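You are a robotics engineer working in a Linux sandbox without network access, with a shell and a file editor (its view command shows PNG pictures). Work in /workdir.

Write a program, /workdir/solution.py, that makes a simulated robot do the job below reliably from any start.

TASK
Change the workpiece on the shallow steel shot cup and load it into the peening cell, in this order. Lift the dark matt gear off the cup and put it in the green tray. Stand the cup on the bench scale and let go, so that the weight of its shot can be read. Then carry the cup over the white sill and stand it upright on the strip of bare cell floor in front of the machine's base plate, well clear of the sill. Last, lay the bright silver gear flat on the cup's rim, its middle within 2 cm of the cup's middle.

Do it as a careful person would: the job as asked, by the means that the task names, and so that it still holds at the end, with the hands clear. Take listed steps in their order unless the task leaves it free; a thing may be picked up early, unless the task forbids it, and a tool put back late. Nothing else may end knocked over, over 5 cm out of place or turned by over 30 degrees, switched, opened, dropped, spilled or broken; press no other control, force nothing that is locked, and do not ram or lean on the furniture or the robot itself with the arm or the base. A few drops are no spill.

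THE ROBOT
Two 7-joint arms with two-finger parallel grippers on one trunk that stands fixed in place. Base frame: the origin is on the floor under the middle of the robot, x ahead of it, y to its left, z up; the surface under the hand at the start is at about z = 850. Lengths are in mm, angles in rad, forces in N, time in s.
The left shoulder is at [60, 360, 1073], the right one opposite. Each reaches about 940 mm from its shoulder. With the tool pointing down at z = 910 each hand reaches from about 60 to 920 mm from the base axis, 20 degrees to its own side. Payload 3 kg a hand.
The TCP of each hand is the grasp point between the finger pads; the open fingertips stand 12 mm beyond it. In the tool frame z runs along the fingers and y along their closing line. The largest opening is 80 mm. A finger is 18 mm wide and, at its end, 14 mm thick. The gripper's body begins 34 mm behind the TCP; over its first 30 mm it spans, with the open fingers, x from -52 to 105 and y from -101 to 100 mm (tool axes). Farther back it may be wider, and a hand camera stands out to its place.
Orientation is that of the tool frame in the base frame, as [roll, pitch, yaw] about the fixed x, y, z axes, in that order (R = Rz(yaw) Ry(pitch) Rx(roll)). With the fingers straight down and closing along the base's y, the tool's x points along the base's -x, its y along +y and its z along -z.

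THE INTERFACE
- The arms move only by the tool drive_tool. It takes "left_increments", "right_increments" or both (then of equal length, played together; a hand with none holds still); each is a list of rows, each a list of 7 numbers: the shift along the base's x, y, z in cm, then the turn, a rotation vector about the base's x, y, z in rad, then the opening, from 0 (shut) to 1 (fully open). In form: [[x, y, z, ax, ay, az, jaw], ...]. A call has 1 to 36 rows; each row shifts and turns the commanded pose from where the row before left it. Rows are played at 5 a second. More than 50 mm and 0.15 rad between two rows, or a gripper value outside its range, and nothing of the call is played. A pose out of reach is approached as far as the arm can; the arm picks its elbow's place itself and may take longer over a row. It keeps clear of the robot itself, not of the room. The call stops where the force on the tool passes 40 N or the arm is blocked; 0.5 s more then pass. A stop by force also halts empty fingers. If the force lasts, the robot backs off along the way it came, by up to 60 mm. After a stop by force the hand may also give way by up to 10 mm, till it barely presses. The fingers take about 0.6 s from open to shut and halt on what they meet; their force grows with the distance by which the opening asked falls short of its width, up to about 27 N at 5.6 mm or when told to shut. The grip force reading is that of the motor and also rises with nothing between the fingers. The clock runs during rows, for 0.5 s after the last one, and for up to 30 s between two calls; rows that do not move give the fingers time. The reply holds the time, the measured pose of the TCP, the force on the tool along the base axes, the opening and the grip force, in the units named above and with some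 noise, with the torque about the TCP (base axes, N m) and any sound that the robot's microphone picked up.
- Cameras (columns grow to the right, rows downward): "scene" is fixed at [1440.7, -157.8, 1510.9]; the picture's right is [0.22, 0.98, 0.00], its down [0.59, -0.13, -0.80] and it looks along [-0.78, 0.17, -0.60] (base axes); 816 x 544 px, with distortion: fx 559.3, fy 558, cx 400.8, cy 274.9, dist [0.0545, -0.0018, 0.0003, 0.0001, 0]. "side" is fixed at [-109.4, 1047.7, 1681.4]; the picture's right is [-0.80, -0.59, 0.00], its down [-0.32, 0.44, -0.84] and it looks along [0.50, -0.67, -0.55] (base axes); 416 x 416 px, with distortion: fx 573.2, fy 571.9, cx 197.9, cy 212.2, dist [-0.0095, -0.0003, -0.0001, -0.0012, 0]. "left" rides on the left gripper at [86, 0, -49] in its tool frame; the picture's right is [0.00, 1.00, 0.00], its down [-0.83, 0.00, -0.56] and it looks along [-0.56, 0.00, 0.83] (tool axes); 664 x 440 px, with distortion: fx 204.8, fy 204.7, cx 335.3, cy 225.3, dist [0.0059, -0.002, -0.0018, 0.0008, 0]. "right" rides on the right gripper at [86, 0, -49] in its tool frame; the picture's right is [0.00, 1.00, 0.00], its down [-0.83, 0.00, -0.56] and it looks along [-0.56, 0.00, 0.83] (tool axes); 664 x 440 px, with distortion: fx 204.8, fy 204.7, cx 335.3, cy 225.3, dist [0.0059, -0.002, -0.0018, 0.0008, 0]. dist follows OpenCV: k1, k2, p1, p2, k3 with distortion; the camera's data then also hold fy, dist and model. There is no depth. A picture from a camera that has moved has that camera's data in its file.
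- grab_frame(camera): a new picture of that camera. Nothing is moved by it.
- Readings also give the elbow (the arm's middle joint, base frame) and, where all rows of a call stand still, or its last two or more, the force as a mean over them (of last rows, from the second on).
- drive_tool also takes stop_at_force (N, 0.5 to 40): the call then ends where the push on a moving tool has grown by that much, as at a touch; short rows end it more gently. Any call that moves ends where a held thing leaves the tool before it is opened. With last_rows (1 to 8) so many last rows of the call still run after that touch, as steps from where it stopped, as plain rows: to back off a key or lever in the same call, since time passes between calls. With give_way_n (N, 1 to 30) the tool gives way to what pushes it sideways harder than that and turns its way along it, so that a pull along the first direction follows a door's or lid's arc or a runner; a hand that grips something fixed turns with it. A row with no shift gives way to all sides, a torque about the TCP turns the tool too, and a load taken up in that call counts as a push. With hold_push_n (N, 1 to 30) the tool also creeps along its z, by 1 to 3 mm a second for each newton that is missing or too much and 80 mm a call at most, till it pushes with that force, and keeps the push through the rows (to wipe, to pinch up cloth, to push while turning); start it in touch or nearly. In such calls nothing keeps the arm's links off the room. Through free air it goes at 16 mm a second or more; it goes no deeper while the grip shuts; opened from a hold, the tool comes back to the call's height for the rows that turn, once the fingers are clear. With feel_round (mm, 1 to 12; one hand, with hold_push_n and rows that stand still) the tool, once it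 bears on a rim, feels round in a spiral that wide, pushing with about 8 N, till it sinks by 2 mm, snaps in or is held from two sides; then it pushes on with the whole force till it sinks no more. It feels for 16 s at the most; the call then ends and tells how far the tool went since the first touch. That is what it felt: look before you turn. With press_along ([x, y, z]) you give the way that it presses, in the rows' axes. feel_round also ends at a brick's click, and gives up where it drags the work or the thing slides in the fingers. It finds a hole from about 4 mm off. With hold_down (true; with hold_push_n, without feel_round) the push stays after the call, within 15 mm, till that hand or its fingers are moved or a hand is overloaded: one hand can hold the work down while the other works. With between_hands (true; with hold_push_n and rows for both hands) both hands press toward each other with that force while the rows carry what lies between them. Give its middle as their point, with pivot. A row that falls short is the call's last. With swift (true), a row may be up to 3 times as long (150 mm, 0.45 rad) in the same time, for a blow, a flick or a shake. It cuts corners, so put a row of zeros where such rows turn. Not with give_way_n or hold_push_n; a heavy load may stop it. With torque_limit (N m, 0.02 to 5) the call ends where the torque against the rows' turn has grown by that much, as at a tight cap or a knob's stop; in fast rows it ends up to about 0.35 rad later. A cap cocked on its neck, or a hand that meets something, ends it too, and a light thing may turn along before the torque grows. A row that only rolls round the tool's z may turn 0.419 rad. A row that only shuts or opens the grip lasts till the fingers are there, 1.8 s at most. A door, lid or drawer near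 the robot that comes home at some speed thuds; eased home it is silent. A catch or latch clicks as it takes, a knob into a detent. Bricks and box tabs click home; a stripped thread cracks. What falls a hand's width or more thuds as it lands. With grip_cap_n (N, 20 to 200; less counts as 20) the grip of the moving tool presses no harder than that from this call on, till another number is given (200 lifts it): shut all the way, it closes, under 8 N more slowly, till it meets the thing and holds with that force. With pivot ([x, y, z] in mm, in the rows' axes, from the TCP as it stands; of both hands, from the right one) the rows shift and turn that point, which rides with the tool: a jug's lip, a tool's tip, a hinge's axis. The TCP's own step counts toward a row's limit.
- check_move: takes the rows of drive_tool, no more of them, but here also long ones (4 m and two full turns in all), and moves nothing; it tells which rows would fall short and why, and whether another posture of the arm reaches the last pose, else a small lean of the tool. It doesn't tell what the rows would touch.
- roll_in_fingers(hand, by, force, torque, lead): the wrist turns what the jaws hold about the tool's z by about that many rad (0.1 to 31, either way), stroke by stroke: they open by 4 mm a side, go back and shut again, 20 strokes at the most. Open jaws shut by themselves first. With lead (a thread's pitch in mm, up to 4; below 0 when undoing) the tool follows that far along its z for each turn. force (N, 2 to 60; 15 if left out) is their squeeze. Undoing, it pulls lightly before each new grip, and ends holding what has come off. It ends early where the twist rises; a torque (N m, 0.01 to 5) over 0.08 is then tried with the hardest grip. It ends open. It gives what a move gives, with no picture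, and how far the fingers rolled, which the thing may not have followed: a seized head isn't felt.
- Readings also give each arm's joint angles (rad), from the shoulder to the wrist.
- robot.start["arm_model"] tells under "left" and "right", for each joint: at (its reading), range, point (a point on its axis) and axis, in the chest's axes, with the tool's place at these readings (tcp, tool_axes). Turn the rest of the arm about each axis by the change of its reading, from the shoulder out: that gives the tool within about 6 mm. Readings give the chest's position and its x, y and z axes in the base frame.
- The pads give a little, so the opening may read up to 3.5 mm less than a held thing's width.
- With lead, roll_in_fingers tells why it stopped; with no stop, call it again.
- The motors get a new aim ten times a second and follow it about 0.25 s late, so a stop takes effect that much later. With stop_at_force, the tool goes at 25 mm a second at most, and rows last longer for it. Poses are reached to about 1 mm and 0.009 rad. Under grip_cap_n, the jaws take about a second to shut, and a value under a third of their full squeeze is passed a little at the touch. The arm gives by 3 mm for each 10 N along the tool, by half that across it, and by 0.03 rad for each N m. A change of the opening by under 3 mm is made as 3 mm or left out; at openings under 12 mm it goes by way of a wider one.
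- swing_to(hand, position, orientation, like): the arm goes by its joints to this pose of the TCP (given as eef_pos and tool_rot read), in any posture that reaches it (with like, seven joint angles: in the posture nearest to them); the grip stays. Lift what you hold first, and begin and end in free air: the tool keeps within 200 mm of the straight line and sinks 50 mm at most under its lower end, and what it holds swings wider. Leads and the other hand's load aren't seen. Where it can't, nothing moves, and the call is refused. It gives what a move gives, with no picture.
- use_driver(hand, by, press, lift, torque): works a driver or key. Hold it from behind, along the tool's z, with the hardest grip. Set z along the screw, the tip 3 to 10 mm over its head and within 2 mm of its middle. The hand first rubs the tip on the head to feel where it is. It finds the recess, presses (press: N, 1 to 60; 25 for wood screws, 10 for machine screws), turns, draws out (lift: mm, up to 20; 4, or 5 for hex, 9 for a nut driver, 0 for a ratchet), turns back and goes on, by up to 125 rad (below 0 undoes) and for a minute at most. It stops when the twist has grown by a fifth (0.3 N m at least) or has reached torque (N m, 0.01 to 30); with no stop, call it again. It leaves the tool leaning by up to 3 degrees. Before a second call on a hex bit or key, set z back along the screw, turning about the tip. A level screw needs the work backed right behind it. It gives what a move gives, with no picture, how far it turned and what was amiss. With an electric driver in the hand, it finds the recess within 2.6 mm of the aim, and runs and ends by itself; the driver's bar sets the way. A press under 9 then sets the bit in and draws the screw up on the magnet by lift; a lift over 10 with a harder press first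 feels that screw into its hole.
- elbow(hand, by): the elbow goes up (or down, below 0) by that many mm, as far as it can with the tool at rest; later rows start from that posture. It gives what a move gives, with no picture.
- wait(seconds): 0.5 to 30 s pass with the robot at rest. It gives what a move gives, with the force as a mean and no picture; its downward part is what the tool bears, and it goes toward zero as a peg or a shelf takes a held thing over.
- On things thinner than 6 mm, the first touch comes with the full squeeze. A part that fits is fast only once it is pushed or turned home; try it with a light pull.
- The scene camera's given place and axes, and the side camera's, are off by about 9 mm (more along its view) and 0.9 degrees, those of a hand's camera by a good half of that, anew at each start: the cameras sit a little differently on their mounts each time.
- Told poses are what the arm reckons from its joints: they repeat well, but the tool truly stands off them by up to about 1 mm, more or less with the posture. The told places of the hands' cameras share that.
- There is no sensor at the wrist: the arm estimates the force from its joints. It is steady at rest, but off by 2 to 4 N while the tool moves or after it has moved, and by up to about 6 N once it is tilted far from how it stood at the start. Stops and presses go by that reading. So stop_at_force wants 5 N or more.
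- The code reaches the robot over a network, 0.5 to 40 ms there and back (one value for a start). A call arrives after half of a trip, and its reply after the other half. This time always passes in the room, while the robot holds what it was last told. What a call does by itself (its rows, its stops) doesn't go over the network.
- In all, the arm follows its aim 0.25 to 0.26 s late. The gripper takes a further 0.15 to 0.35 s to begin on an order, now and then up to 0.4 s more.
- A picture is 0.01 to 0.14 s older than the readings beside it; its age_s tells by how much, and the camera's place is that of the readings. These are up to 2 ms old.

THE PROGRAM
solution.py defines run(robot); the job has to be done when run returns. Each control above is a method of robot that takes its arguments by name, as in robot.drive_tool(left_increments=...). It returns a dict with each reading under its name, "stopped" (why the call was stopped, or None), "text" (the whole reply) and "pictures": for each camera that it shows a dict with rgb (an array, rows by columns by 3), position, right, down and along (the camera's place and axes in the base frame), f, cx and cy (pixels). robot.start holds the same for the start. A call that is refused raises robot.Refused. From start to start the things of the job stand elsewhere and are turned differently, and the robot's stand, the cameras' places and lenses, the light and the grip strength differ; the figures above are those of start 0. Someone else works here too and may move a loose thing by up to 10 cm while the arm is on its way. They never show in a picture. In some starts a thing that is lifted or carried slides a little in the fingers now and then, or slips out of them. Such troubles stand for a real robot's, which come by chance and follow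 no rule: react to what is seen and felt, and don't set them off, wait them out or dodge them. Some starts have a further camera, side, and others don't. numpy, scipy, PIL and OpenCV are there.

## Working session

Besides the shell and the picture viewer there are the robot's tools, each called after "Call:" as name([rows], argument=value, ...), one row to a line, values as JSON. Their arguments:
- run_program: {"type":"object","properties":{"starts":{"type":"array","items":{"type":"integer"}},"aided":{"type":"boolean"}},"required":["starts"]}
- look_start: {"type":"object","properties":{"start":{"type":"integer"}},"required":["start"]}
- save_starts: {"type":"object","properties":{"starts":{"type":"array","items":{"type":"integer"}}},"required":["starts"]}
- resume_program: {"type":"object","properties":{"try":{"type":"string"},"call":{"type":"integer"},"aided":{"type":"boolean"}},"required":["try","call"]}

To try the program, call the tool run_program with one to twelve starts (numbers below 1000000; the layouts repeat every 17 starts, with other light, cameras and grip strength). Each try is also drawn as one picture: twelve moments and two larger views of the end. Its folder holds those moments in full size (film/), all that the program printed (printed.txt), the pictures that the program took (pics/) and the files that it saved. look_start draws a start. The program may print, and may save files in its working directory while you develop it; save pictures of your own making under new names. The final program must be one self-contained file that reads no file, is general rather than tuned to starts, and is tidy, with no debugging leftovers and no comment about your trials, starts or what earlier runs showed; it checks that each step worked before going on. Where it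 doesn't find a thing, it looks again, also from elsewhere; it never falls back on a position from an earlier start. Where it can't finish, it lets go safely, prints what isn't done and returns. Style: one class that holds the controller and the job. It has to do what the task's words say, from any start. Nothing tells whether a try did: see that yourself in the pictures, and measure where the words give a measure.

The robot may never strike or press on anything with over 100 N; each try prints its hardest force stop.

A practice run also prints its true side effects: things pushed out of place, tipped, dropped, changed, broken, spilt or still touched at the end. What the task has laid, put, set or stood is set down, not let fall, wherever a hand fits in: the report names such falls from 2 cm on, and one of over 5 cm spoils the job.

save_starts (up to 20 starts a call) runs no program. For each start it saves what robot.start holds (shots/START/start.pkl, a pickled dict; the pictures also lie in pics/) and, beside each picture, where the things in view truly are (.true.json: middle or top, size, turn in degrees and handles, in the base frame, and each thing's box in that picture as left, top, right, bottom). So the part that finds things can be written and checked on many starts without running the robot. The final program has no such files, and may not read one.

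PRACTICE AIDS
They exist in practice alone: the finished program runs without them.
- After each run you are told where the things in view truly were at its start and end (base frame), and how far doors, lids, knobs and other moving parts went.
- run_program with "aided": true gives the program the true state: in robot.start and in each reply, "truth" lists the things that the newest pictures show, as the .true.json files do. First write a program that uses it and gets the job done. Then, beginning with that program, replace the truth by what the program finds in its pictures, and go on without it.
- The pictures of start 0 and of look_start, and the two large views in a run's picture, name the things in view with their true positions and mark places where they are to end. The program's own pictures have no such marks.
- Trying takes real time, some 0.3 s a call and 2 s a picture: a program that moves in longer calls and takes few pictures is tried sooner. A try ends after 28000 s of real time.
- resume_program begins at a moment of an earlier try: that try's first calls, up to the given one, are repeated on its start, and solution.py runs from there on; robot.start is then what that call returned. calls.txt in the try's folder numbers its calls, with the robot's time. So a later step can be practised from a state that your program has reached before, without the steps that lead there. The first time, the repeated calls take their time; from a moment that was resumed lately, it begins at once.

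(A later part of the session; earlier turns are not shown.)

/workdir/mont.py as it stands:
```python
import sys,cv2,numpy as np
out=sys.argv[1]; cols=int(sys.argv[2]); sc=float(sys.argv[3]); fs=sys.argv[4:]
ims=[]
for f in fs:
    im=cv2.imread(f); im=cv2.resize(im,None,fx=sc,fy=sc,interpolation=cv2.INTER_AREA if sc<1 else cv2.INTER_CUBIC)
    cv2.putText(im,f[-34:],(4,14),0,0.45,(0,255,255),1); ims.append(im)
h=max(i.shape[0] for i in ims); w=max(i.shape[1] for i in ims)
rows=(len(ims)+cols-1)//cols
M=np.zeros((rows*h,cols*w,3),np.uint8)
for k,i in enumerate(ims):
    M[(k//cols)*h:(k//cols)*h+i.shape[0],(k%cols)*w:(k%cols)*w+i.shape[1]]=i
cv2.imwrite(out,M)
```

Call:
run_program(starts=[62,63,64,65,66,67,68,59])

```text
start 62: the program ran to its end; ended at 174 s after 118 calls; force stops 0; side effects: none; picture: runs/008_start62/film.png
truly, at the start (base frame, mm): matt gear middle [450.0, -245.0, 869.0], turned -90.0 degrees; finished parts tray top [521.0, -526.0, 853.0], turned 167.0 degrees; shot cup middle [450.0, -245.0, 857.0], turned -90.0 degrees; bench scale middle [375.0, -30.0, 859.0], turned -174.0 degrees; cell floor top [828.0, -20.0, 850.0], turned -90.0 degrees; bright gear middle [328.0, -361.0, 855.0], turned 113.0 degrees; finished parts tray middle [521.0, -526.0, 861.0], turned 167.0 degrees; bench scale tare button middle [311.0, 49.0, 869.0], slid to -0.0 (shut 0.0, open 2.0); test disc middle [603.0, -686.0, 856.0], turned -105.0 degrees; bearing ring middle [537.0, -19.0, 860.0], turned -90.0 degrees; test disc middle [567.0, -735.0, 856.0], turned -93.0 degrees; bearing ring middle [538.0, -96.0, 860.0], turned -81.0 degrees; bearing ring middle [538.0, -168.0, 860.0], turned -72.0 degrees; raw parts tray middle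 [565.0, -105.0, 861.0], turned -90.0 degrees; test disc tray middle [585.0, -760.0, 859.0], turned -90.0 degrees; nail brush middle [550.0, 115.0, 867.0], turned -10.0 degrees
truly, at the end (base frame, mm): matt gear middle [521.0, -526.0, 859.0], turned -29.0 degrees; finished parts tray top [521.0, -526.0, 853.0], turned 167.0 degrees; shot cup middle [814.0, -290.0, 857.0], turned 0.0 degrees; bench scale middle [375.0, -30.0, 859.0], turned -174.0 degrees; cell floor top [828.0, -20.0, 850.0], turned -90.0 degrees; bright gear middle [812.0, -291.0, 869.0], turned -122.0 degrees; air valve lever middle [555.0, 537.0, 977.0], turned to 90.0 degrees (shut 0.0, open 90.0); pressure gauge needle middle [520.0, 448.0, 960.0], turned to 162.0 degrees (shut 0.0, open 270.0); pressure knob middle [555.0, 450.0, 993.0], turned to 240.0 degrees (shut 0.0, open 320.0); finished parts tray middle [521.0, -526.0, 861.0], turned 167.0 degrees; test disc middle [567.0, -735.0, 856.0], turned -93.0 degrees; test disc middle [603.0, -686.0, 856.0], turned -105.0 degrees; test disc tray middle [585.0, -760.0, 859.0], turned -90.0 degrees; test disc middle [567.0, -833.0, 856.0], turned -69.0 degrees; test disc middle [603.0, -784.0, 856.0], turned -81.0 degrees
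truly, parts that move: bench scale tare button slides from 0 (shut) to 2 (open) mm: -0 at the start, -0 to -0 on the way, -0 at the end; pressure knob turns from 0 (shut) to 320 (open) degrees: 240 at the start, 240 to 240 on the way, 240 at the end; air valve lever turns from 0 (shut) to 90 (open) degrees: 90 at the start, 90 to 90 on the way, 90 at the end; pressure gauge needle turns from 0 (shut) to 270 (open) degrees: 162 at the start, 162 to 162 on the way, 162 at the end; main switch turns from 0 (shut) to 90 (open) degrees: 90 at the start, 90 to 90 on the way, 90 at the end; stop button slides from 0 (shut) to 4 (open) mm: -0 at the start, -0 to -0 on the way, -0 at the end; near chamber shell slides from 44 (shut) to 0 (open) mm: 0 at the start, 0 to 0 on the way, 0 at the end
The job is done.

start 63: the program ran to its end; ended at 156 s after 108 calls; force stops 0; side effects: none; picture: runs/008_start63/film.png
truly, at the start (base frame, mm): matt gear middle [439.0, -40.0, 869.0], turned -90.0 degrees; finished parts tray top [493.0, -219.0, 853.0], turned -119.0 degrees; shot cup middle [439.0, -40.0, 857.0], turned -90.0 degrees; bench scale middle [389.0, 130.0, 859.0], turned 0.0 degrees; cell floor top [878.0, 30.0, 850.0], turned -90.0 degrees; bright gear middle [358.0, -26.0, 855.0], turned -53.0 degrees; finished parts tray middle [493.0, -219.0, 861.0], turned -119.0 degrees; bearing ring middle [526.0, 186.0, 860.0], turned -90.0 degrees; bearing ring middle [527.0, 109.0, 860.0], turned -81.0 degrees; raw parts tray middle [554.0, 100.0, 861.0], turned -90.0 degrees; nail brush middle [539.0, 320.0, 867.0], turned -10.0 degrees; bench scale tare button middle [444.0, 44.0, 869.0], slid to -0.0 (shut 0.0, open 2.0); bearing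 ring middle [527.0, 37.0, 860.0], turned -72.0 degrees; pressure knob middle [605.0, 500.0, 993.0], turned to 240.0 degrees (shut 0.0, open 320.0); test disc middle [653.0, -636.0, 856.0], turned -105.0 degrees
truly, at the end (base frame, mm): matt gear middle [493.0, -218.0, 859.0], turned -37.0 degrees; finished parts tray top [493.0, -219.0, 853.0], turned -119.0 degrees; shot cup middle [859.0, -230.0, 857.0], turned -81.0 degrees; bench scale middle [398.0, 216.0, 859.0], turned 0.0 degrees; cell floor top [878.0, 30.0, 850.0], turned -90.0 degrees; bright gear middle [858.0, -231.0, 869.0], turned -58.0 degrees; air valve lever middle [605.0, 587.0, 977.0], turned to 90.0 degrees (shut 0.0, open 90.0); pressure knob middle [605.0, 500.0, 993.0], turned to 240.0 degrees (shut 0.0, open 320.0); test disc middle [617.0, -685.0, 856.0], turned -93.0 degrees
truly, parts that move: bench scale tare button slides from 0 (shut) to 2 (open) mm: -0 at the start, -0 to -0 on the way, -0 at the end; pressure knob turns from 0 (shut) to 320 (open) degrees: 240 at the start, 240 to 240 on the way, 240 at the end; air valve lever turns from 0 (shut) to 90 (open) degrees: 90 at the start, 90 to 90 on the way, 90 at the end; spindle chuck turns from 0 (shut) to 360 (open) degrees: 0 at the start, 0 to 0 on the way, 0 at the end; start button slides from 0 (shut) to 4 (open) mm: -0 at the start, -0 to -0 on the way, -0 at the end; main switch turns from 0 (shut) to 90 (open) degrees: 90 at the start, 90 to 90 on the way, 90 at the end; near chamber shell slides from 44 (shut) to 0 (open) mm: 0 at the start, 0 to 0 on the way, 0 at the end
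The job is done.

start 64: the program ran to its end; ended at 155 s after 107 calls; force stops 0; side effects: none; picture: runs/008_start64/film.png
truly, at the start (base frame, mm): matt gear middle [450.0, -96.0, 869.0], turned -90.0 degrees; finished parts tray top [453.0, -272.0, 853.0], turned -121.0 degrees; shot cup middle [450.0, -96.0, 857.0], turned -90.0 degrees; bench scale middle [347.0, 285.0, 859.0], turned -40.0 degrees; cell floor top [828.0, -120.0, 850.0], turned -90.0 degrees; bright gear middle [293.0, -118.0, 855.0], turned 172.0 degrees; pressure knob middle [555.0, 350.0, 993.0], turned to 240.0 degrees (shut 0.0, open 320.0); finished parts tray middle [453.0, -272.0, 861.0], turned -121.0 degrees; bearing ring middle [537.0, 130.0, 860.0], turned -90.0 degrees; nail brush middle [550.0, 264.0, 867.0], turned -10.0 degrees; bearing ring middle [538.0, 53.0, 860.0], turned -81.0 degrees; raw parts tray middle [565.0, 44.0, 861.0], turned -90.0 degrees; air valve lever middle [555.0, 437.0, 977.0], turned to 90.0 degrees (shut 0.0, open 90.0); bearing ring middle [538.0, -19.0, 860.0], turned -72.0 degrees; bench scale tare button middle [333.0, 184.0, 869.0], slid to -0.0 (shut 0.0, open 2.0)
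truly, at the end (base frame, mm): matt gear middle [453.0, -272.0, 859.0], turned -36.0 degrees; finished parts tray top [453.0, -272.0, 853.0], turned -121.0 degrees; shot cup middle [809.0, -362.0, 857.0], turned -84.0 degrees; bench scale middle [347.0, 285.0, 859.0], turned -40.0 degrees; cell floor top [828.0, -120.0, 850.0], turned -90.0 degrees; bright gear middle [811.0, -363.0, 869.0], turned 171.0 degrees; air valve lever middle [555.0, 437.0, 977.0], turned to 90.0 degrees (shut 0.0, open 90.0); pressure gauge needle middle [520.0, 348.0, 960.0], turned to 162.0 degrees (shut 0.0, open 270.0); pressure knob middle [555.0, 350.0, 993.0], turned to 240.0 degrees (shut 0.0, open 320.0); test disc middle [567.0, -835.0, 856.0], turned -93.0 degrees; test disc middle [603.0, -786.0, 856.0], turned -105.0 degrees
truly, parts that move: pressure knob turns from 0 (shut) to 320 (open) degrees: 240 at the start, 240 to 240 on the way, 240 at the end; air valve lever turns from 0 (shut) to 90 (open) degrees: 90 at the start, 90 to 90 on the way, 90 at the end; bench scale tare button slides from 0 (shut) to 2 (open) mm: -0 at the start, -0 to -0 on the way, -0 at the end; pressure gauge needle turns from 0 (shut) to 270 (open) degrees: 162 at the start, 162 to 162 on the way, 162 at the end; spindle chuck turns from 0 (shut) to 360 (open) degrees: 0 at the start, 0 to 0 on the way, 0 at the end; near chamber shell slides from 44 (shut) to 0 (open) mm: 0 at the start, 0 to 0 on the way, 0 at the end
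The job is done.

start 65: the program ran to its end; ended at 223 s after 165 calls; force stops 0; side effects: none; picture: runs/008_start65/film.png
truly, at the start (base frame, mm): matt gear middle [500.0, -189.0, 869.0], turned -90.0 degrees; finished parts tray top [611.0, -387.0, 853.0], turned 82.0 degrees; shot cup middle [500.0, -189.0, 857.0], turned -90.0 degrees; bench scale middle [402.0, 146.0, 859.0], turned 156.0 degrees; cell floor top [878.0, -20.0, 850.0], turned -90.0 degrees; bright gear middle [479.0, -462.0, 855.0], turned 121.0 degrees; bearing ring middle [587.0, 37.0, 860.0], turned -90.0 degrees; bearing ring middle [588.0, -40.0, 860.0], turned -81.0 degrees; raw parts tray middle [615.0, -49.0, 861.0], turned -90.0 degrees; nail brush middle [600.0, 171.0, 867.0], turned -10.0 degrees; bearing ring middle [588.0, -112.0, 860.0], turned -72.0 degrees; finished parts tray middle [611.0, -387.0, 861.0], turned 82.0 degrees; bench scale tare button middle [387.0, 247.0, 869.0], slid to -0.0 (shut 0.0, open 2.0)
truly, at the end (base frame, mm): matt gear middle [610.0, -390.0, 859.0], turned 6.0 degrees; finished parts tray top [611.0, -387.0, 853.0], turned 82.0 degrees; shot cup middle [840.0, -285.0, 857.0], turned -61.0 degrees; bench scale middle [402.0, 146.0, 859.0], turned 156.0 degrees; cell floor top [878.0, -20.0, 850.0], turned -90.0 degrees; bright gear middle [841.0, -286.0, 869.0], turned 127.0 degrees; air valve lever middle [605.0, 537.0, 977.0], turned to 90.0 degrees (shut 0.0, open 90.0); pressure gauge needle middle [570.0, 448.0, 960.0], turned to 162.0 degrees (shut 0.0, open 270.0); pressure knob middle [605.0, 450.0, 993.0], turned to 240.0 degrees (shut 0.0, open 320.0); test disc middle [617.0, -735.0, 856.0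], turned -93.0 degrees
truly, parts that move: bench scale tare button slides from 0 (shut) to 2 (open) mm: -0 at the start, -0 to -0 on the way, -0 at the end; pressure knob turns from 0 (shut) to 320 (open) degrees: 240 at the start, 240 to 240 on the way, 240 at the end; pressure gauge needle turns from 0 (shut) to 270 (open) degrees: 162 at the start, 162 to 162 on the way, 162 at the end; air valve lever turns from 0 (shut) to 90 (open) degrees: 90 at the start, 90 to 90 on the way, 90 at the end; main switch turns from 0 (shut) to 90 (open) degrees: 90 at the start, 90 to 90 on the way, 90 at the end; spindle chuck turns from 0 (shut) to 360 (open) degrees: 0 at the start, 0 to 0 on the way, 0 at the end
Trying again: the matt gear slipped out of the fingers.
Trying again: the cup slipped out of the fingers.
Trying again: the cup slipped out of the fingers.
Trying again: the cup slipped out of the fingers.
The job is done.

start 66: the program ran to its end; ended at 178 s after 113 calls; force stops 0; side effects: none; picture: runs/008_start66/film.png
truly, at the start (base frame, mm): matt gear middle [550.0, 7.0, 869.0], turned -90.0 degrees; finished parts tray top [621.0, -185.0, 853.0], turned 173.0 degrees; shot cup middle [550.0, 7.0, 857.0], turned -90.0 degrees; bench scale middle [449.0, 224.0, 859.0], turned 156.0 degrees; cell floor top [928.0, 180.0, 850.0], turned -90.0 degrees; bright gear middle [376.0, -201.0, 855.0], turned -83.0 degrees; bearing ring middle [638.0, 156.0, 860.0], turned -81.0 degrees; bearing ring middle [637.0, 233.0, 860.0], turned -90.0 degrees; finished parts tray middle [621.0, -185.0, 861.0], turned 173.0 degrees; bearing ring middle [638.0, 84.0, 860.0], turned -72.0 degrees; raw parts tray middle [665.0, 147.0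, 861.0], turned -90.0 degrees; bench scale tare button middle [434.0, 325.0, 869.0], slid to -0.0 (shut 0.0, open 2.0); nail brush middle [650.0, 367.0, 867.0], turned -10.0 degrees; test disc middle [703.0, -486.0, 856.0], turned -105.0 degrees; test disc middle [667.0, -535.0, 856.0], turned -93.0 degrees; start button middle [883.0, -495.0, 925.0], slid to -0.0 (shut 0.0, open 4.0)
truly, at the end (base frame, mm): matt gear middle [620.0, -187.0, 859.0], turned -94.0 degrees; finished parts tray top [621.0, -185.0, 853.0], turned 173.0 degrees; shot cup middle [919.0, 314.0, 857.0], turned 139.0 degrees; bench scale middle [449.0, 224.0, 859.0], turned 156.0 degrees; cell floor top [928.0, 180.0, 850.0], turned -90.0 degrees; bright gear middle [920.0, 315.0, 869.0], turned -89.0 degrees; pressure knob middle [655.0, 650.0, 993.0], turned to 240.0 degrees (shut 0.0, open 320.0); air valve lever middle [655.0, 737.0, 977.0], turned to 90.0 degrees (shut 0.0, open 90.0); bench scale tare button middle [434.0, 325.0, 869.0], slid to -0.0 (shut 0.0, open 2.0)
truly, parts that move: bench scale tare button slides from 0 (shut) to 2 (open) mm: -0 at the start, -0 to -0 on the way, -0 at the end; start button slides from 0 (shut) to 4 (open) mm: -0 at the start, -0 to -0 on the way, -0 at the end; pressure knob turns from 0 (shut) to 320 (open) degrees: 240 at the start, 240 to 240 on the way, 240 at the end; air valve lever turns from 0 (shut) to 90 (open) degrees: 90 at the start, 90 to 90 on the way, 90 at the end; pressure gauge needle turns from 0 (shut) to 270 (open) degrees: 162 at the start, 162 to 162 on the way, 162 at the end; near chamber shell slides from 44 (shut) to 0 (open) mm: 0 at the start, 0 to 0 on the way, 0 at the end; far chamber shell slides from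 44 (shut) to 0 (open) mm: 0 at the start, 0 to 0 on the way, 0 at the end; spindle chuck turns from 0 (shut) to 360 (open) degrees: 0 at the start, 0 to 0 on the way, 0 at the end
The job is done.

start 67: the program ran to its end; ended at 176 s after 119 calls; force stops 0; side effects: none; picture: runs/008_start67/film.png
truly, at the start (base frame, mm): matt gear middle [500.0, -43.0, 869.0], turned -90.0 degrees; finished parts tray top [539.0, -301.0, 853.0], turned 139.0 degrees; shot cup middle [500.0, -43.0, 857.0], turned -90.0 degrees; bench scale middle [412.0, 348.0, 859.0], turned 154.0 degrees; cell floor top [878.0, -70.0, 850.0], turned -90.0 degrees; bright gear middle [371.0, 67.0, 855.0], turned 145.0 degrees; pressure knob middle [605.0, 400.0, 993.0], turned to 240.0 degrees (shut 0.0, open 320.0); bearing ring middle [587.0, 183.0, 860.0], turned -90.0 degrees; nail brush middle [600.0, 316.0, 867.0], turned -10.0 degrees; finished parts tray middle [539.0, -301.0, 861.0], turned 139.0 degrees; bearing ring middle [588.0, 106.0, 860.0], turned -81.0 degrees; raw parts tray middle [615.0, 97.0, 861.0], turned -90.0 degrees; air valve lever middle [605.0, 487.0, 977.0], turned to 90.0 degrees (shut 0.0, open 90.0); bearing ring middle [588.0, 34.0, 860.0], turned -72.0 degrees; bench scale tare button middle [400.0, 449.0, 869.0], slid to -0.0 (shut 0.0, open 2.0)
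truly, at the end (base frame, mm): matt gear middle [541.0, -302.0, 859.0], turned -67.0 degrees; finished parts tray top [539.0, -301.0, 853.0], turned 139.0 degrees; shot cup middle [863.0, -320.0, 857.0], turned -94.0 degrees; bench scale middle [412.0, 348.0, 859.0], turned 154.0 degrees; cell floor top [878.0, -70.0, 850.0], turned -90.0 degrees; bright gear middle [866.0, -320.0, 869.0], turned 165.0 degrees; bench scale tare button middle [400.0, 449.0, 869.0], slid to -0.0 (shut 0.0, open 2.0); air valve lever middle [605.0, 487.0, 977.0], turned to 90.0 degrees (shut 0.0, open 90.0); pressure gauge needle middle [570.0, 398.0, 960.0], turned to 162.0 degrees (shut 0.0, open 270.0); pressure knob middle [605.0, 400.0, 993.0], turned to 240.0 degrees (shut 0.0, open 320.0)
truly, parts that move: pressure knob turns from 0 (shut) to 320 (open) degrees: 240 at the start, 240 to 240 on the way, 240 at the end; air valve lever turns from 0 (shut) to 90 (open) degrees: 90 at the start, 90 to 90 on the way, 90 at the end; bench scale tare button slides from 0 (shut) to 2 (open) mm: -0 at the start, -0 to -0 on the way, -0 at the end; pressure gauge needle turns from 0 (shut) to 270 (open) degrees: 162 at the start, 162 to 162 on the way, 162 at the end; spindle chuck turns from 0 (shut) to 360 (open) degrees: 0 at the start, 0 to 0 on the way, 0 at the end; near chamber shell slides from 44 (shut) to 0 (open) mm: 0 at the start, 0 to 0 on the way, 0 at the end; start button slides from 0 (shut) to 4 (open) mm: -0 at the start, -0 to -0 on the way, -0 at the end; main switch turns from 0 (shut) to 90 (open) degrees: 90 at the start, 90 to 90 on the way, 90 at the end
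The job is done.

start 68: the program ran to its end; ended at 194 s after 140 calls; force stops 0; side effects: shot cup tipped; spilled 5 ml or g; something was spilt; shot cup was let fall 2 cm into its place; picture: runs/008_start68/film.png
truly, at the start (base frame, mm): matt gear middle [500.0, 39.0, 869.0], turned -90.0 degrees; finished parts tray top [625.0, -164.0, 853.0], turned -84.0 degrees; shot cup middle [500.0, 39.0, 857.0], turned -90.0 degrees; bench scale middle [384.0, 222.0, 859.0], turned -171.0 degrees; cell floor top [878.0, 30.0, 850.0], turned -90.0 degrees; bright gear middle [512.0, -30.0, 855.0], turned -26.0 degrees; finished parts tray middle [625.0, -164.0, 861.0], turned -84.0 degrees; bearing ring middle [588.0, 188.0, 860.0], turned -81.0 degrees; bearing ring middle [587.0, 265.0, 860.0], turned -90.0 degrees; bearing ring middle [588.0, 116.0, 860.0], turned -72.0 degrees; raw parts tray middle [615.0, 179.0, 861.0], turned -90.0 degrees; bench scale tare button middle [316.0, 298.0, 869.0], slid to -0.0 (shut 0.0, open 2.0); pressure knob middle [605.0, 500.0, 993.0], turned to 240.0 degrees (shut 0.0, open 320.0); nail brush middle [600.0, 399.0, 867.0], turned -10.0 degrees; air valve lever middle [605.0, 587.0, 977.0], turned to 90.0 degrees (shut 0.0, open 90.0)
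truly, at the end (base frame, mm): matt gear middle [630.0, -162.0, 859.0], turned -41.0 degrees; finished parts tray top [625.0, -164.0, 853.0], turned -84.0 degrees; shot cup middle [700.0, -78.0, 870.0], turned -91.0 degrees; bench scale middle [384.0, 222.0, 859.0], turned -171.0 degrees; cell floor top [878.0, 30.0, 850.0], turned -90.0 degrees; bright gear middle [512.0, -31.0, 855.0], turned -26.0 degrees; air valve lever middle [605.0, 587.0, 977.0], turned to 90.0 degrees (shut 0.0, open 90.0); pressure knob middle [605.0, 500.0, 993.0], turned to 240.0 degrees (shut 0.0, open 320.0); test disc middle [617.0, -685.0, 856.0], turned -93.0 degrees; bench scale tare button middle [316.0, 298.0, 869.0], slid to -0.0 (shut 0.0, open 2.0)
truly, parts that move: bench scale tare button slides from 0 (shut) to 2 (open) mm: -0 at the start, -0 to -0 on the way, -0 at the end; pressure knob turns from 0 (shut) to 320 (open) degrees: 240 at the start, 240 to 240 on the way, 240 at the end; air valve lever turns from 0 (shut) to 90 (open) degrees: 90 at the start, 90 to 90 on the way, 90 at the end; pressure gauge needle turns from 0 (shut) to 270 (open) degrees: 162 at the start, 162 to 162 on the way, 162 at the end; spindle chuck turns from 0 (shut) to 360 (open) degrees: 0 at the start, 0 to 0 on the way, 0 at the end; near chamber shell slides from 44 (shut) to 0 (open) mm: 0 at the start, 0 to 0 on the way, 0 at the end; start button slides from 0 (shut) to 4 (open) mm: -0 at the start, -0 to -0 on the way, -0 at the end; main switch turns from 0 (shut) to 90 (open) degrees: 90 at the start, 90 to 90 on the way, 90 at the end
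Trying again: the matt gear slipped out of the fingers.
Trying again: the matt gear seems to have been moved.
Trying again: the cup slipped out of the fingers.
Stopped: the cup is nowhere to be seen. Not done: stand the cup on the cell floor; lay the bright gear on the cup.

start 59: the program ran to its end; ended at 173 s after 122 calls; force stops 0; side effects: none; picture: runs/008_start59/film.png
truly, at the start (base frame, mm): matt gear middle [450.0, -100.0, 869.0], turned -90.0 degrees; finished parts tray top [536.0, -379.0, 853.0], turned 95.0 degrees; shot cup middle [450.0, -100.0, 857.0], turned -90.0 degrees; bench scale middle [356.0, 183.0, 859.0], turned 103.0 degrees; cell floor top [828.0, 30.0, 850.0], turned -90.0 degrees; bright gear middle [326.0, -316.0, 855.0], turned 1.0 degrees; finished parts tray middle [536.0, -379.0, 861.0], turned 95.0 degrees; bearing ring middle [538.0, 49.0, 860.0], turned -81.0 degrees; bearing ring middle [538.0, -23.0, 860.0], turned -72.0 degrees; bearing ring middle [537.0, 126.0, 860.0], turned -90.0 degrees; raw parts tray middle [565.0, 40.0, 861.0], turned -90.0 degrees; bench scale tare button middle [428.0, 256.0, 869.0], slid to -0.0 (shut 0.0, open 2.0); nail brush middle [550.0, 260.0, 867.0], turned -10.0 degrees; test disc middle [603.0, -636.0, 856.0], turned -105.0 degrees; test disc middle [567.0, -685.0, 856.0], turned -93.0 degrees
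truly, at the end (base frame, mm): matt gear middle [535.0, -381.0, 859.0], turned -143.0 degrees; finished parts tray top [536.0, -379.0, 853.0], turned 95.0 degrees; shot cup middle [801.0, -222.0, 857.0], turned 76.0 degrees; bench scale middle [356.0, 183.0, 859.0], turned 103.0 degrees; cell floor top [828.0, 30.0, 850.0], turned -90.0 degrees; bright gear middle [801.0, -222.0, 869.0], turned 143.0 degrees; air valve lever middle [555.0, 587.0, 977.0], turned to 90.0 degrees (shut 0.0, open 90.0); pressure knob middle [555.0, 500.0, 993.0], turned to 240.0 degrees (shut 0.0, open 320.0); test disc middle [567.0, -685.0, 856.0], turned -93.0 degrees; test disc tray middle [585.0, -710.0, 859.0], turned -90.0 degrees; test disc middle [567.0, -783.0, 856.0], turned -69.0 degrees; test disc middle [603.0, -636.0, 856.0], turned -105.0 degrees; test disc middle [603.0, -734.0, 856.0], turned -81.0 degrees
truly, parts that move: bench scale tare button slides from 0 (shut) to 2 (open) mm: -0 at the start, -0 to -0 on the way, -0 at the end; pressure knob turns from 0 (shut) to 320 (open) degrees: 240 at the start, 240 to 240 on the way, 240 at the end; air valve lever turns from 0 (shut) to 90 (open) degrees: 90 at the start, 90 to 90 on the way, 90 at the end; pressure gauge needle turns from 0 (shut) to 270 (open) degrees: 162 at the start, 162 to 162 on the way, 162 at the end; main switch turns from 0 (shut) to 90 (open) degrees: 90 at the start, 90 to 90 on the way, 90 at the end; start button slides from 0 (shut) to 4 (open) mm: -0 at the start, -0 to -0 on the way, -0 at the end; stop button slides from 0 (shut) to 4 (open) mm: -0 at the start, -0 to -0 on the way, -0 at the end; spindle chuck turns from 0 (shut) to 360 (open) degrees: 0 at the start, 0 to 0 on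 the way, 0 at the end
Trying again: the matt gear slipped out of the fingers.
The job is done.
```

```bash
cd /workdir; sed -n '/== transfer matt/,$p' runs/008_start68/log.txt | grep -v "plan \|OFF" | cut -c1-260 | head -150
```

```text
== transfer matt gear green tray bench 850.4 sill 743 [-344.  296.] {'green tray': [611.9, -157.1, 872.4], 'scale': [375.6, 225.7, 868.4], 'matt gear': [500.3, 39.1, 874.4], 'bright gear': [512.5, -30.1, 860.4], 'cup': [500.3, 39.1, 864.4]}
#28 t41.6 drive_tool r n9 [613.9, -162.6, 1052.6] rot[ 3.14  0.   -1.29] w52.0 g0 F[-0.8, 1.3, 0.2]   
  #29 picture right 
    sightings green tray ['0.94@[ 628. -165.  872.]', '0.71@[ 631. -201.  872.]']
#30 t44.3 drive_tool r n9 [519.8, 72.8, 944.3] rot[ 3.14  0.   -2.1 ] w52.0 g0 F[-0.2, 1.4, -0.6]   
  #31 picture right 
    recognise matt gear guess [500.26  39.12 874.45] -> [499.95  39.   874.9 ] ['0.79@[500.  39. 875.]']
#32 t45.6 drive_tool r n2 [500.1, 39.3, 925.9] rot[ 3.14  0.   -2.1 ] w52.0 g0 F[0.3, 1.5, 1.2]   
#33 t47.0 drive_tool r n4 [499.9, 40.0, 898.5] rot[ 3.14  0.   -2.1 ] w52.0 g0 F[0.5, 1.3, -0.8]   
  #34 picture right 
    CONFIRM matt gear ['0.68 off [0.5 0.5 0. ]']
#35 t48.8 drive_tool r n6 [499.9, 39.6, 873.8] rot[ 3.14  0.   -2.1 ] w52.0 g0 F[0.6, 0.2, 1.5] touch  
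#36 t51.7 drive_tool r n17 [500.2, 39.2, 862.4] rot[ 3.14  0.   -2.1 ] w52.0 g0 F[0.4, 0.2, 1.0] touch stopped in row 12 (right hand):  
#37 t52.6 drive_tool r n2 [500.1, 39.3, 865.0] rot[ 3.14  0.   -2.1 ] w52.0 g0 F[0.7, 0.9, -0.6]   
    felt bench 850.4 -> 850.4 [ 0.16 -0.25  9.95]
#38 t53.9 drive_tool r n4 [500.1, 39.0, 878.6] rot[ 3.14  0.   -2.1 ] w52.0 g0 F[0.1, 1.4, -0.7] touch  
#39 t55.6 drive_tool r n1 [500.0, 39.0, 878.7] rot[ 3.14  0.   -2.1 ] w38.6 g34 F[0.0, 1.6, -0.8]   
#40 t57.1 drive_tool r n5 [499.5, 39.2, 905.1] rot[ 3.14  0.   -2.1 ] w38.6 g35 F[-0.4, 1.8, -2.3]   
#41 t58.7 drive_tool r n12 [548.8, -38.3, 904.8] rot[-3.14 -0.   -2.49] w0.0 g5 F[0.6, 2.1, -0.3]  stopped in row 5 (right hand): the held thing left the tool; the commanded pose is now the measured one 
#42 t59.7 wait   
PRINT Trying again: the matt gear slipped out of the fingers.
#43 t61.1 drive_tool r n4 [548.8, -39.0, 925.1] rot[-3.14 -0.   -2.49] w0.0 g27 F[0.8, 1.5, -2.1]   
#44 t63.2 drive_tool r n7 [624.2, -168.0, 1053.0] rot[ 3.14  0.   -2.51] w51.5 g0 F[0.0, 1.6, -0.4]   
  #45 picture right 
    sightings green tray ['0.95@[ 626. -164.  872.]']
#46 t66.0 drive_tool r n10 [583.9, -54.4, 930.6] rot[-3.14 -0.    2.72] w51.5 g0 F[0.3, 1.1, -0.1]   
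  #47 picture right 
    recognise matt gear guess [548.8 -38.3 860.4] -> [527.81   5.01 861.18] ['0.43@[528.   5. 861.]', '0.19@[646. -46. 865.]']
#48 t70.4 drive_tool r n18 [524.8, 43.3, 930.8] rot[-3.14 -0.   -1.48] w51.5 g0 F[0.9, 1.5, -1.5]   
  #49 picture right 
    recognise matt gear guess [527.81   5.01 861.18] -> [526.02   6.39 858.81] ['0.44@[526.   6. 859.]', '0.23@[496.  70. 850.]', '0.17@[598. 102. 856.]']
#50 t71.9 drive_tool r n2 [526.7, 5.7, 924.8] rot[-3.14  0.01 -1.47] w51.5 g0 F[-0.3, 1.4, -2.4]   
#51 t73.4 drive_tool r n5 [526.6, 5.5, 883.6] rot[-3.14  0.   -1.47] w51.5 g0 F[0.3, 0.5, 1.3]   
  #52 picture right 
    CONFIRM matt gear ['0.15 off [0.5 4.5 0. ]']
PRINT Trying again: the matt gear seems to have been moved.
#53 t75.0 drive_tool r n5 [526.9, 5.3, 925.3] rot[-3.14  0.   -1.47] w51.5 g0 F[1.6, 2.1, -1.6]   
#54 t77.3 drive_tool r n8 [626.9, -169.9, 1051.5] rot[ 3.14  0.   -1.5 ] w51.5 g0 F[0.3, 0.3, -1.3]   
  #55 picture right 
    sightings green tray ['0.95@[ 627. -163.  872.]']
#56 t80.0 drive_tool r n9 [522.6, 43.9, 930.0] rot[-3.14  0.   -1.48] w51.5 g0 F[0.9, -0.5, -1.1]   
  #57 picture right 
    recognise matt gear guess [526.11   5.78 860.4 ] -> [526.18   6.96 857.18] ['0.45@[526.   7. 857.]', '0.22@[498.  64. 856.]']
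#58 t81.4 drive_tool r n2 [527.4, 5.7, 925.9] rot[-3.14  0.   -1.48] w51.5 g0 F[0.6, 1.8, -0.3]   
#59 t82.9 drive_tool r n5 [527.1, 5.7, 883.5] rot[-3.14  0.   -1.48] w51.5 g0 F[0.7, 1.6, 0.4]   
#60 t84.7 drive_tool r n6 [527.4, 5.7, 864.1] rot[-3.14  0.   -1.48] w51.5 g0 F[1.0, 1.2, 1.3] touch  
#61 t86.3 drive_tool r n1 [527.4, 5.8, 864.1] rot[-3.14  0.   -1.48] w37.7 g35 F[1.3, 1.4, 1.3]   
#62 t88.0 drive_tool r n6 [527.0, 5.4, 903.6] rot[-3.14  0.   -1.48] w37.7 g35 F[0.7, 0.5, -1.3]   
#63 t90.8 drive_tool r n11 [628.5, -163.2, 903.3] rot[ 3.14  0.   -0.31] w37.7 g35 F[-0.3, 2.1, -0.3]   
  #64 picture right 
    CONFIRM green tray ['0.94 off [0. 0. 0.]']
#65 t92.6 drive_tool r n6 [628.4, -162.6, 877.0] rot[ 3.14  0.   -0.31] w37.7 g36 F[2.1, 1.5, -0.2] touch  
#66 t94.7 drive_tool r n11 [628.4, -163.1, 867.6] rot[ 3.14  0.   -0.31] w37.7 g35 F[0.1, 2.4, 0.8] touch stopped in row 8 (right hand):  
#67 t95.7 wait   
#68 t96.8 drive_tool r n1 [628.4, -163.1, 867.6] rot[-3.14  0.   -0.3 ] w51.7 g0 F[0.3, 1.8, 0.2]   
#69 t98.4 drive_tool r n5 [627.7, -163.1, 912.7] rot[-3.14  0.   -0.3 ] w51.7 g0 F[-1.5, 1.2, -2.0]   
#70 t99.3 drive_tool r n2 [627.6, -162.6, 925.3] rot[-3.14  0.   -0.3 ] w51.7 g0 F[-0.7, 2.2, -0.4]   
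#71 t100.9 drive_tool r n5 [633.2, -164.9, 1052.3] rot[-3.14  0.   -0.3 ] w51.7 g0 F[1.2, -0.2, 0.5]   
  #72 picture right 
    sightings green tray ['0.95@[ 625. -162.  872.]']
#73 t102.6 drive_tool r n5 [591.0, -150.5, 933.8] rot[ 3.14  0.   -0.3 ] w51.7 g0 F[0.4, 1.4, 0.4]   
  #74 picture right 
    recognise matt gear guess [ 626.99 -163.01  864.2 ] -> [ 630.59 -162.3   865.37] ['0.86@[ 631. -162.  865.]', '0.22@[663. -67. 885.]']
== rests matt gear [ 630.26 -162.18  864.4 ] seat [ 625.02 -161.98  854.4 ]
== transfer cup scale bench 850.4 sill 743 [-344.  296.] {'green tray': [625.0, -162.0, 872.4], 'scale': [375.6, 225.7, 868.4], 'matt gear': [630.3, -162.2, 864.4], 'bright gear': [512.5, -30.1, 860.4], 'cup': [500.0, 39.1, 864.4]}
#75 t106.3 drive_tool r n13 [382.1, 225.3, 1048.8] rot[ 3.14  0.   -0.27] w51.7 g0 F[1.0, 0.3, 0.5]   
  #76 picture right 
    sightings scale ['0.72@[384. 222. 868.]']
#77 t108.7 drive_tool r n7 [472.0, 65.0, 935.0] rot[-3.14  0.   -0.7 ] w51.7 g0 F[-0.6, 2.0, 0.3]   
  #78 picture right 
    recognise cup guess [500.03  39.14 864.4 ] -> [500.56  38.25 864.4 ] ['0.78@[501.  38. 864.]', '0.40@[474. 125. 882.]', '0.31@[518. -13. 864.]']
#79 t110.0 drive_tool r n2 [502.1, 39.2, 925.5] rot[-3.14  0.   -0.61] w51.7 g0 F[-1.0, 1.3, -1.9]   
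#80 t111.5 drive_tool r n5 [502.0, 39.2, 889.0] rot[-3.14  0.   -0.61] w51.7 g0 F[-0.4, 0.9, 1.4]   
  #81 picture right 
    CONFIRM cup ['0.75 off [-0.5  0.7  0. ]']
#82 t113.5 drive_tool r n7 [501.8, 38.9, 864.6] rot[-3.14  0.   -0.61] w51.7 g0 F[-0.7, 1.5, 0.2] touch  
#83 t115.0 drive_tool r n1 [501.9, 38.7, 864.3] rot[-3.14  0.   -0.61] w38.8 g36 F[-0.9, 1.3, 0.3]   
#84 t116.8 drive_tool r n6 [502.4, 39.2, 904.5] rot[-3.14  0.   -0.61] w38.8 g36 F[1.2, 0.7, -2.8]   
#85 t119.5 drive_tool r n11 [384.1, 222.0, 903.8] rot[-3.14  0.   -0.58] w38.8 g35 F[-0.1, 2.0, -1.0]   
  #86 picture right 
    CONFIRM scale ['0.75 off [-0.8  1.7  0. ]']
#87 t120.7 drive_tool r n3 [383.9, 222.2, 890.6] rot[-3.14  0.   -0.58] w38.8 g34 F[1.2, 2.0, -0.3] touch  
#88 t123.0 drive_tool r n11 [384.0, 221.7, 882.4] rot[ 3.14  0.   -0.58] w38.8 g35 F[0.5, 0.8, 1.1] touch stopped in row 9 (right hand):  
#89 t124.1 wait   
#90 t125.2 drive_tool r n1 [384.1, 221.6, 882.3] rot[ 3.14  0.   -0.58] w51.7 g0 F[0.7, 0.3, 0.8]   
#91 t126.8 drive_tool r n5 [383.6, 221.6, 927.1] rot[-3.14  0.   -0.58] w51.7 g0 F[-0.3, 1.6, -0.5]   
#92 t128.3 drive_tool r n5 [389.2, 218.8, 1047.6] rot[-3.14  0.   -0.58] w51.7 g0 F[-0.1, 1.0, -2.1]   
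  #93 picture right 
    sightings scale ['0.74@[386. 223. 868.]']
#94 t130.3 drive_tool r n5 [351.7, 242.9, 952.1] rot[ 3.14  0.   -0.58] w51.7 g0 F[0.3, 0.4, 0.5]   
  #95 picture right 
    recognise cup guess [384.32 221.92 883.  ] -> [383.3  222.62 882.4 ] ['0.83@[383. 223. 882.]', '0.40@[318. 290. 882.]', '0.36@[387. 150. 882.]', '0.31@[273. 243. 864.]', '0.23@[393. 184. 882.]', '0.28@[373. 300. 882.]']
== rests cup [383.3  222.62 882.4 ] seat [385.53 223.13 868.4 ]
#96 t134.1 wait   
== transfer cup cell floor bench 850.4 sill 743 [-344.  296.] {'green tray': [625.0, -162.0, 872.4], 'scale': [385.5, 223.1, 868.4], 'matt gear': [630.3, -162.2, 864.4], 'bright gear': [512.5, -30.1, 860.4], 'cup': [383.3, 222.6, 882.4], 'cell floor': [862.9, 
#97 t136.4 drive_tool r n4 [342.5, 248.4, 952.1] rot[ 3.14 -0.17 -0.58] w51.7 g0 F[0.8, 2.8, -1.2]   
  #98 picture right 
    recognise cup guess [383.3  222.62 882.4 ] -> [383.18 222.98 882.4 ] ['0.68@[383. 223. 882.]', '0.38@[316. 292. 882.]', '0.40@[369. 156. 882.]', '0.28@[291. 147. 864.]']
#99 t138.0 drive_tool r n4 [382.4, 222.8, 925.8] rot[ 3.14 -0.17 -0.58] w51.7 g0 F[-0.2, 1.8, 0.2]   
#100 t139.3 drive_tool r n4 [381.9, 223.2, 907.9] rot[ 3.14 -0.17 -0.58] w51.7 g0 F[0.7, 1.8, 1.0]   
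  #101 picture right 
    CONFIRM cup ['0.79 off [-0.1 -0.1  0. ]']
#102 t141.3 drive_tool r n7 [382.7, 222.7, 883.0] rot[ 3.14 -0.17 -0.58] w51.7 g0 F[1.1, 1.9, 1.0] touch  
#103 t143.0 drive_tool r n1 [383.0, 222.9, 883.4] rot[-3.14 -0.18 -0.58] w38.8 g34 F[1.3, 2.2, 0.0]   
#104 t144.3 drive_tool r n4 [382.6, 222.7, 904.8] rot[-3.14 -0.17 -0.58] w38.8 g34 F[0.9, 3.0, -1.4]   
#105 t145.3 drive_tool r n2 [382.9, 222.7, 913.8] rot[-3.14 -0.17 -0.58] w38.8 g35 F[0.6, 1.2, -2.0]   
#106 t150.0 drive_tool r n28 [753.0, -129.5, 913.9] rot[ 3.14 -0.17 -0.35] w0.0 g27 F[-0.8, 2.4, -1.5]  stopped in row 22 (right hand): the held thing left the tool; the commanded pose is now the measured one 
#107 t151.1 wait   
PRINT Trying again: the cup slipped out of the fingers.
#108 t152.0 drive_tool r n2 [752.7, -129.5, 925.9] rot[ 3.14 -0.18 -0.36] w0.0 g28 F[1.6, 1.5, -1.8]   
#109 t153.6 drive_tool r n5 [703.9, -129.0, 934.4] rot[ 3.13 -0.18 -0.02] w51.5 g0 F[0.3, 1.8, 0.2]   
  #110 picture right 
    recognise cup guess [ 753.  -129.5  864.4] -> None ['0.40@[ 647. -158.  868.]', '0.33@[686. -67. 864.]', '0.26@[685. -27. 864.]', '0.28@[715. -11. 864.]', '0.30@[ 735. -143.  902.]']
#111 t155.4 drive_tool r n5 [727.1, -129.4, 1044.0] rot[ 3.14 -0.18 -0.02] w51.5 g0 F[1.1, 2.1, -0.5]   
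  #112 picture right 
    sightings cup ['0.50@[ 633. -159.  869.]']
#113 t157.7 drive_tool r n7 [584.1, -159.6, 938.5] rot[ 3.14 -0.18 -0.  ] w51.5 g0 F[-0.4, 1.0, -1.4]   
  #114 picture right 
    recognise cup guess [ 632.87 -158.69  868.79] -> None ['0.24@[ 637. -163.  868.]', '0.26@[ 695. -116.  864.]']
#115 t159.8 drive_tool r n7 [728.9, -139.8, 1044.0] rot[ 3.14 -0.17  0.37] w51.5 g0 F[-0.6, 1.3, -0.3]   
  #116 picture right 
    sightings cup ['0.47@[ 632. -159.  869.]']
#117 t162.2 drive_tool r n7 [587.8, -178.9, 938.7] rot[ 3.14 -0.17  0.39] w51.5 g0 F[0.8, 1.9, 0.0]   
  #118 picture right 
    recognise cup guess [ 632.03 -159.15  868.77] -> None ['0.20@[ 636. -167.  868.]']
#119 t164.7 drive_tool r n9 [726.4, 67.6, 1044.1] rot[ 3.14 -0.17  0.11] w51.5 g0 F[-0.3, 1.2, -0.6]   
  #120 picture right 
    sightings cup ['0.87@[590. 118. 869.]', '0.52@[ 632. -156.  869.]']
#121 t167.4 drive_tool r n9 [557.0, 152.0, 939.0] rot[-3.14 -0.18 -0.81] w51.5 g0 F[0.8, 1.6, -0.2]   
  #122 picture right 
    recognise cup guess [590.46 117.58 868.78] -> None ['0.34@[573.  36. 864.]', '0.34@[542.  84. 864.]']
#123 t169.9 drive_tool r n9 [585.1, -141.9, 938.8] rot[-3.14 -0.17 -0.3 ] w51.5 g0 F[1.2, 2.5, -0.4]   
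  #124 picture right 
    recognise cup guess [ 632.07 -155.62  868.78] -> None ['0.43@[709. -78. 864.]', '0.26@[ 637. -162.  868.]', '0.29@[ 696. -118.  864.]']
#125 t172.0 drive_tool r n7 [727.4, -265.3, 1044.2] rot[ 3.14 -0.17 -0.  ] w51.5 g0 F[0.5, 2.9, 0.5]   
  #126 picture right 
    sightings cup ['0.53@[ 632. -163.  869.]']
#127 t174.4 drive_tool r n7 [582.8, -162.8, 938.6] rot[ 3.14 -0.18 -0.  ] w51.5 g0 F[1.4, 2.7, 0.0]   
  #128 picture right 
    recognise cup guess [ 632.09 -162.59  868.78] -> None ['0.22@[ 637. -160.  868.]', '0.18@[707. -79. 864.]']
#129 t176.8 drive_tool r n5 [577.6, -129.8, 1043.6] rot[-3.14 -0.18 -0.04] w51.5 g0 F[-0.4, 0.5, -1.3]   
  #130 picture right 
    sightings cup []
#131 t179.3 drive_tool r n8 [834.9, -131.9, 1044.1] rot[-3.14 -0.18  0.03] w51.5 g0 F[-1.3, 1.4, 0.3]   
#132 t180.3 drive_tool r n2 [834.9, -131.9, 1043.8] rot[-3.14 -0.18  0.03] w51.5 g0 F[-0.9, 0.5, -0.1]   
  #133 picture right 
    sightings cup ['0.68@[ 634. -159.  869.]']
#134 t183.2 drive_tool r n9 [587.7, -174.3, 938.7] rot[ 3.14 -0.17  0.29] w51.5 g0 F[1.3, 1.8, -0.8]   
  #135 picture right 
    recognise cup guess [ 634.39 -158.67  868.78] -> None ['0.21@[ 637. -163.  868.]']
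```

```bash
cd /workdir; grep -n -B4 -A6 "left the tool" runs/008_start65/log.txt runs/008_start59/log.txt | grep -v "plan \|OFF" | cut -d/ -f3- | cut -c1-250
```

```text
log.txt-52-    felt bench 850.2 -> 850.5 [-4.17  2.62 -3.69]
log.txt-53-#29 t40.0 drive_tool r n4 [498.7, -189.1, 878.5] rot[-3.14  0.   -2.07] w52.0 g0 F[-0.4, 1.4, -1.2] touch  
log.txt-54-#30 t41.3 drive_tool r n1 [498.6, -189.1, 878.4] rot[-3.14  0.   -2.07] w37.1 g26 F[-0.4, 1.4, -1.1]   
log.txt-55-#31 t42.8 drive_tool r n5 [499.7, -189.5, 905.2] rot[-3.14  0.   -2.07] w37.1 g26 F[0.8, 1.5, -1.2]   
log.txt:56:#32 t44.2 drive_tool r n15 [527.7, -240.5, 904.5] rot[ 3.14  0.   -1.64] w0.0 g21 F[-0.2, -1.0, -0.8]  stopped in row 5 (right hand): the held thing left the tool; the commanded pose is now the measured one 
log.txt-57-#33 t45.2 wait   
log.txt-59-PRINT Trying again: the matt gear slipped out of the fingers.
log.txt-60-#34 t46.5 drive_tool r n4 [527.3, -240.4, 925.5] rot[ 3.14  0.   -1.64] w0.0 g21 F[1.4, 1.5, -0.6]   
log.txt-62-#35 t48.5 drive_tool r n7 [611.5, -394.3, 1052.8] rot[ 3.14  0.   -1.59] w52.5 g0 F[-0.4, 0.6, -1.2]   
--
log.txt-112-    CONFIRM cup ['0.74 off [-0.9 -0.5  0. ]']
log.txt-113-#68 t89.5 drive_tool r n7 [501.3, -189.9, 863.8] rot[ 3.14  0.   -0.28] w52.2 g0 F[0.1, 0.7, 0.4] touch  
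log.txt-114-#69 t91.1 drive_tool r n1 [501.3, -189.8, 863.8] rot[ 3.14 -0.   -0.28] w38.9 g26 F[0.4, 0.3, 0.4]   
log.txt-115-#70 t92.8 drive_tool r n6 [500.8, -189.9, 903.7] rot[ 3.14  0.   -0.28] w38.9 g26 F[-0.3, 0.5, -2.0]   
log.txt:116:#71 t94.2 drive_tool r n16 [471.8, -91.9, 903.8] rot[ 3.13 -0.   -0.27] w18.9 g0 F[0.4, 1.1, -0.6]  stopped in row 6 (right hand): the held thing left the tool; the commanded pose is now the measured one 
log.txt-117-#72 t95.2 wait   
log.txt-119-PRINT Trying again: the cup slipped out of the fingers.
log.txt-120-#73 t96.6 drive_tool r n4 [471.9, -92.3, 925.8] rot[ 3.13 -0.   -0.27] w0.0 g19 F[0.1, 1.1, -1.5]   
log.txt-122-#74 t99.0 drive_tool r n9 [408.1, 143.3, 1047.9] rot[ 3.13 -0.   -0.27] w51.8 g0 F[0.2, -0.8, -0.5]   
--
log.txt-134-  #82 picture right 
log.txt-135-    CONFIRM cup ['0.84 off [0.3 0.7 0. ]']
log.txt-136-#83 t108.9 drive_tool r n7 [478.1, -115.3, 864.1] rot[ 3.13 -0.   -1.31] w51.8 g0 F[0.6, 1.0, 0.7] touch  
log.txt-137-#84 t110.5 drive_tool r n1 [478.1, -115.3, 864.1] rot[ 3.13 -0.   -1.31] w39.4 g26 F[0.7, 0.9, 0.6]   
log.txt:138:#85 t111.9 drive_tool r n6 [477.8, -115.1, 898.4] rot[ 3.13 -0.   -1.31] w0.0 g19 F[-0.3, 1.3, -0.7]  stopped in row 5 (right hand): the held thing left the tool; the commanded pose is now the measured one 
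log.txt-139-#86 t112.9 wait   
log.txt-141-PRINT Trying again: the cup slipped out of the fingers.
log.txt-142-#87 t114.2 drive_tool r n4 [477.7, -115.0, 925.4] rot[ 3.13 -0.   -1.31] w0.0 g19 F[-0.4, 0.6, -1.3]   
log.txt-144-#88 t116.7 drive_tool r n9 [405.4, 141.0, 1048.4] rot[ 3.13 -0.   -1.27] w52.3 g0 F[0.2, 0.5, -1.3]   
--
log.txt-193-#115 t151.4 drive_tool r n7 [403.5, 145.8, 882.1] rot[ 3.13 -0.   -1.26] w52.3 g0 F[-0.5, 0.8, 1.1] touch  
log.txt-194-#116 t153.0 drive_tool r n1 [403.5, 145.8, 882.0] rot[ 3.13 -0.   -1.26] w39.4 g26 F[-0.4, 0.8, 1.0]   
log.txt-195-#117 t154.3 drive_tool r n4 [404.0, 145.2, 904.0] rot[ 3.13 -0.   -1.26] w39.4 g26 F[0.2, 0.6, -0.6]   
log.txt-196-#118 t155.2 drive_tool r n2 [403.7, 145.5, 913.1] rot[ 3.13 -0.   -1.26] w39.4 g26 F[-0.3, 0.6, -0.9]   
log.txt:197:#119 t156.9 drive_tool r n26 [502.3, 48.5, 913.4] rot[ 3.13  0.   -1.04] w29.4 g0 F[0.6, 1.5, 0.8]  stopped in row 7 (right hand): the held thing left the tool; the commanded pose is now the measured one 
log.txt-198-#120 t157.9 wait   
log.txt-200-PRINT Trying again: the cup slipped out of the fingers.
log.txt-201-#121 t158.9 drive_tool r n2 [501.7, 48.6, 925.1] rot[ 3.13  0.   -1.04] w0.0 g20 F[0.2, 0.5, -1.1]   
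log.txt-203-#122 t160.7 drive_tool r n6 [469.5, 69.8, 934.1] rot[ 3.13 -0.   -0.6 ] w51.8 g0 F[0.9, 0.6, -1.1]   
--
log.txt-52-    felt bench 849.5 -> 850.5 [-6.2   3.54 -5.54]
log.txt-53-#29 t39.0 drive_tool r n4 [449.0, -100.9, 878.8] rot[-3.14  0.   -2.65] w52.0 g0 F[-2.3, 0.3, -2.5] touch  
log.txt-54-#30 t40.6 drive_tool r n1 [449.0, -101.0, 878.7] rot[-3.14  0.   -2.65] w37.2 g23 F[-2.2, 0.0, -2.5]   
log.txt-55-#31 t42.1 drive_tool r n5 [449.2, -100.9, 905.0] rot[-3.14  0.   -2.65] w37.2 g24 F[-1.0, 1.2, -2.4]   
log.txt:56:#32 t45.0 drive_tool r n14 [533.1, -364.7, 904.8] rot[-3.14 -0.    2.56] w0.0 g18 F[-1.5, 1.2, -1.2]  stopped in row 13 (right hand): the held thing left the tool; the commanded pose is now the measured one 
log.txt-57-#33 t46.0 wait   
log.txt-59-PRINT Trying again: the matt gear slipped out of the fingers.
log.txt-60-#34 t47.4 drive_tool r n4 [532.9, -364.7, 926.3] rot[-3.14  0.    2.56] w0.0 g17 F[-0.5, -1.2, -2.5]   
log.txt-62-#35 t49.0 drive_tool r n5 [531.9, -375.7, 1052.6] rot[-3.14  0.    2.6 ] w52.3 g0 F[-1.2, 0.9, -1.3]   
```

```bash
cd /workdir; ls runs/008_start68/pics | grep png | tr '\n' ' '; grep -c picture runs/008_start68/log.txt; grep "picture" runs/008_start68/log.txt | awk '{print $1}' | tr '\n' ' '
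```

```text
000_left.png 000_right.png 000_scene.png 000_side.png 002_left.png 003_right.png 005_left.png 006_right.png 009_left.png 010_right.png 013_left.png 014_right.png 016_left.png 017_right.png 020_left.png 021_right.png 025_right.png 027_right.png 030_right.png 032_right.png 034_right.png 037_right.png 040_right.png 054_right.png 056_right.png 059_right.png 062_right.png 066_right.png 068_right.png 077_right.png 087_right.png 089_right.png 092_right.png 094_right.png 097_right.png 104_right.png 112_right.png 114_right.png 118_right.png 121_right.png 132_right.png 134_right.png 136_right.png 139_right.png 141_right.png 143_right.png 145_right.png 148_right.png 150_right.png 152_right.png 154_right.png 158_right.png 160_right.png 162_right.png 165_right.png 51
#2 #3 #5 #6 #8 #9 #11 #12 #14 #15 #17 #18 #21 #23 #25 #27 #29 #31 #34 #45 #47 #49 #52 #55 #57 #64 #72 #74 #76 #78 #81 #86 #93 #95 #98 #101 #110 #112 #114 #116 #118 #120 #122 #124 #126 #128 #130 #133 #135 #137 #139 
```

```bash
cd /workdir; d=runs/008_start68/pics; python3 mont.py v/a.png 2 1.0 $d/059_right.png $d/094_right.png $d/132_right.png $d/134_right.png
```

```text
(no output)
```

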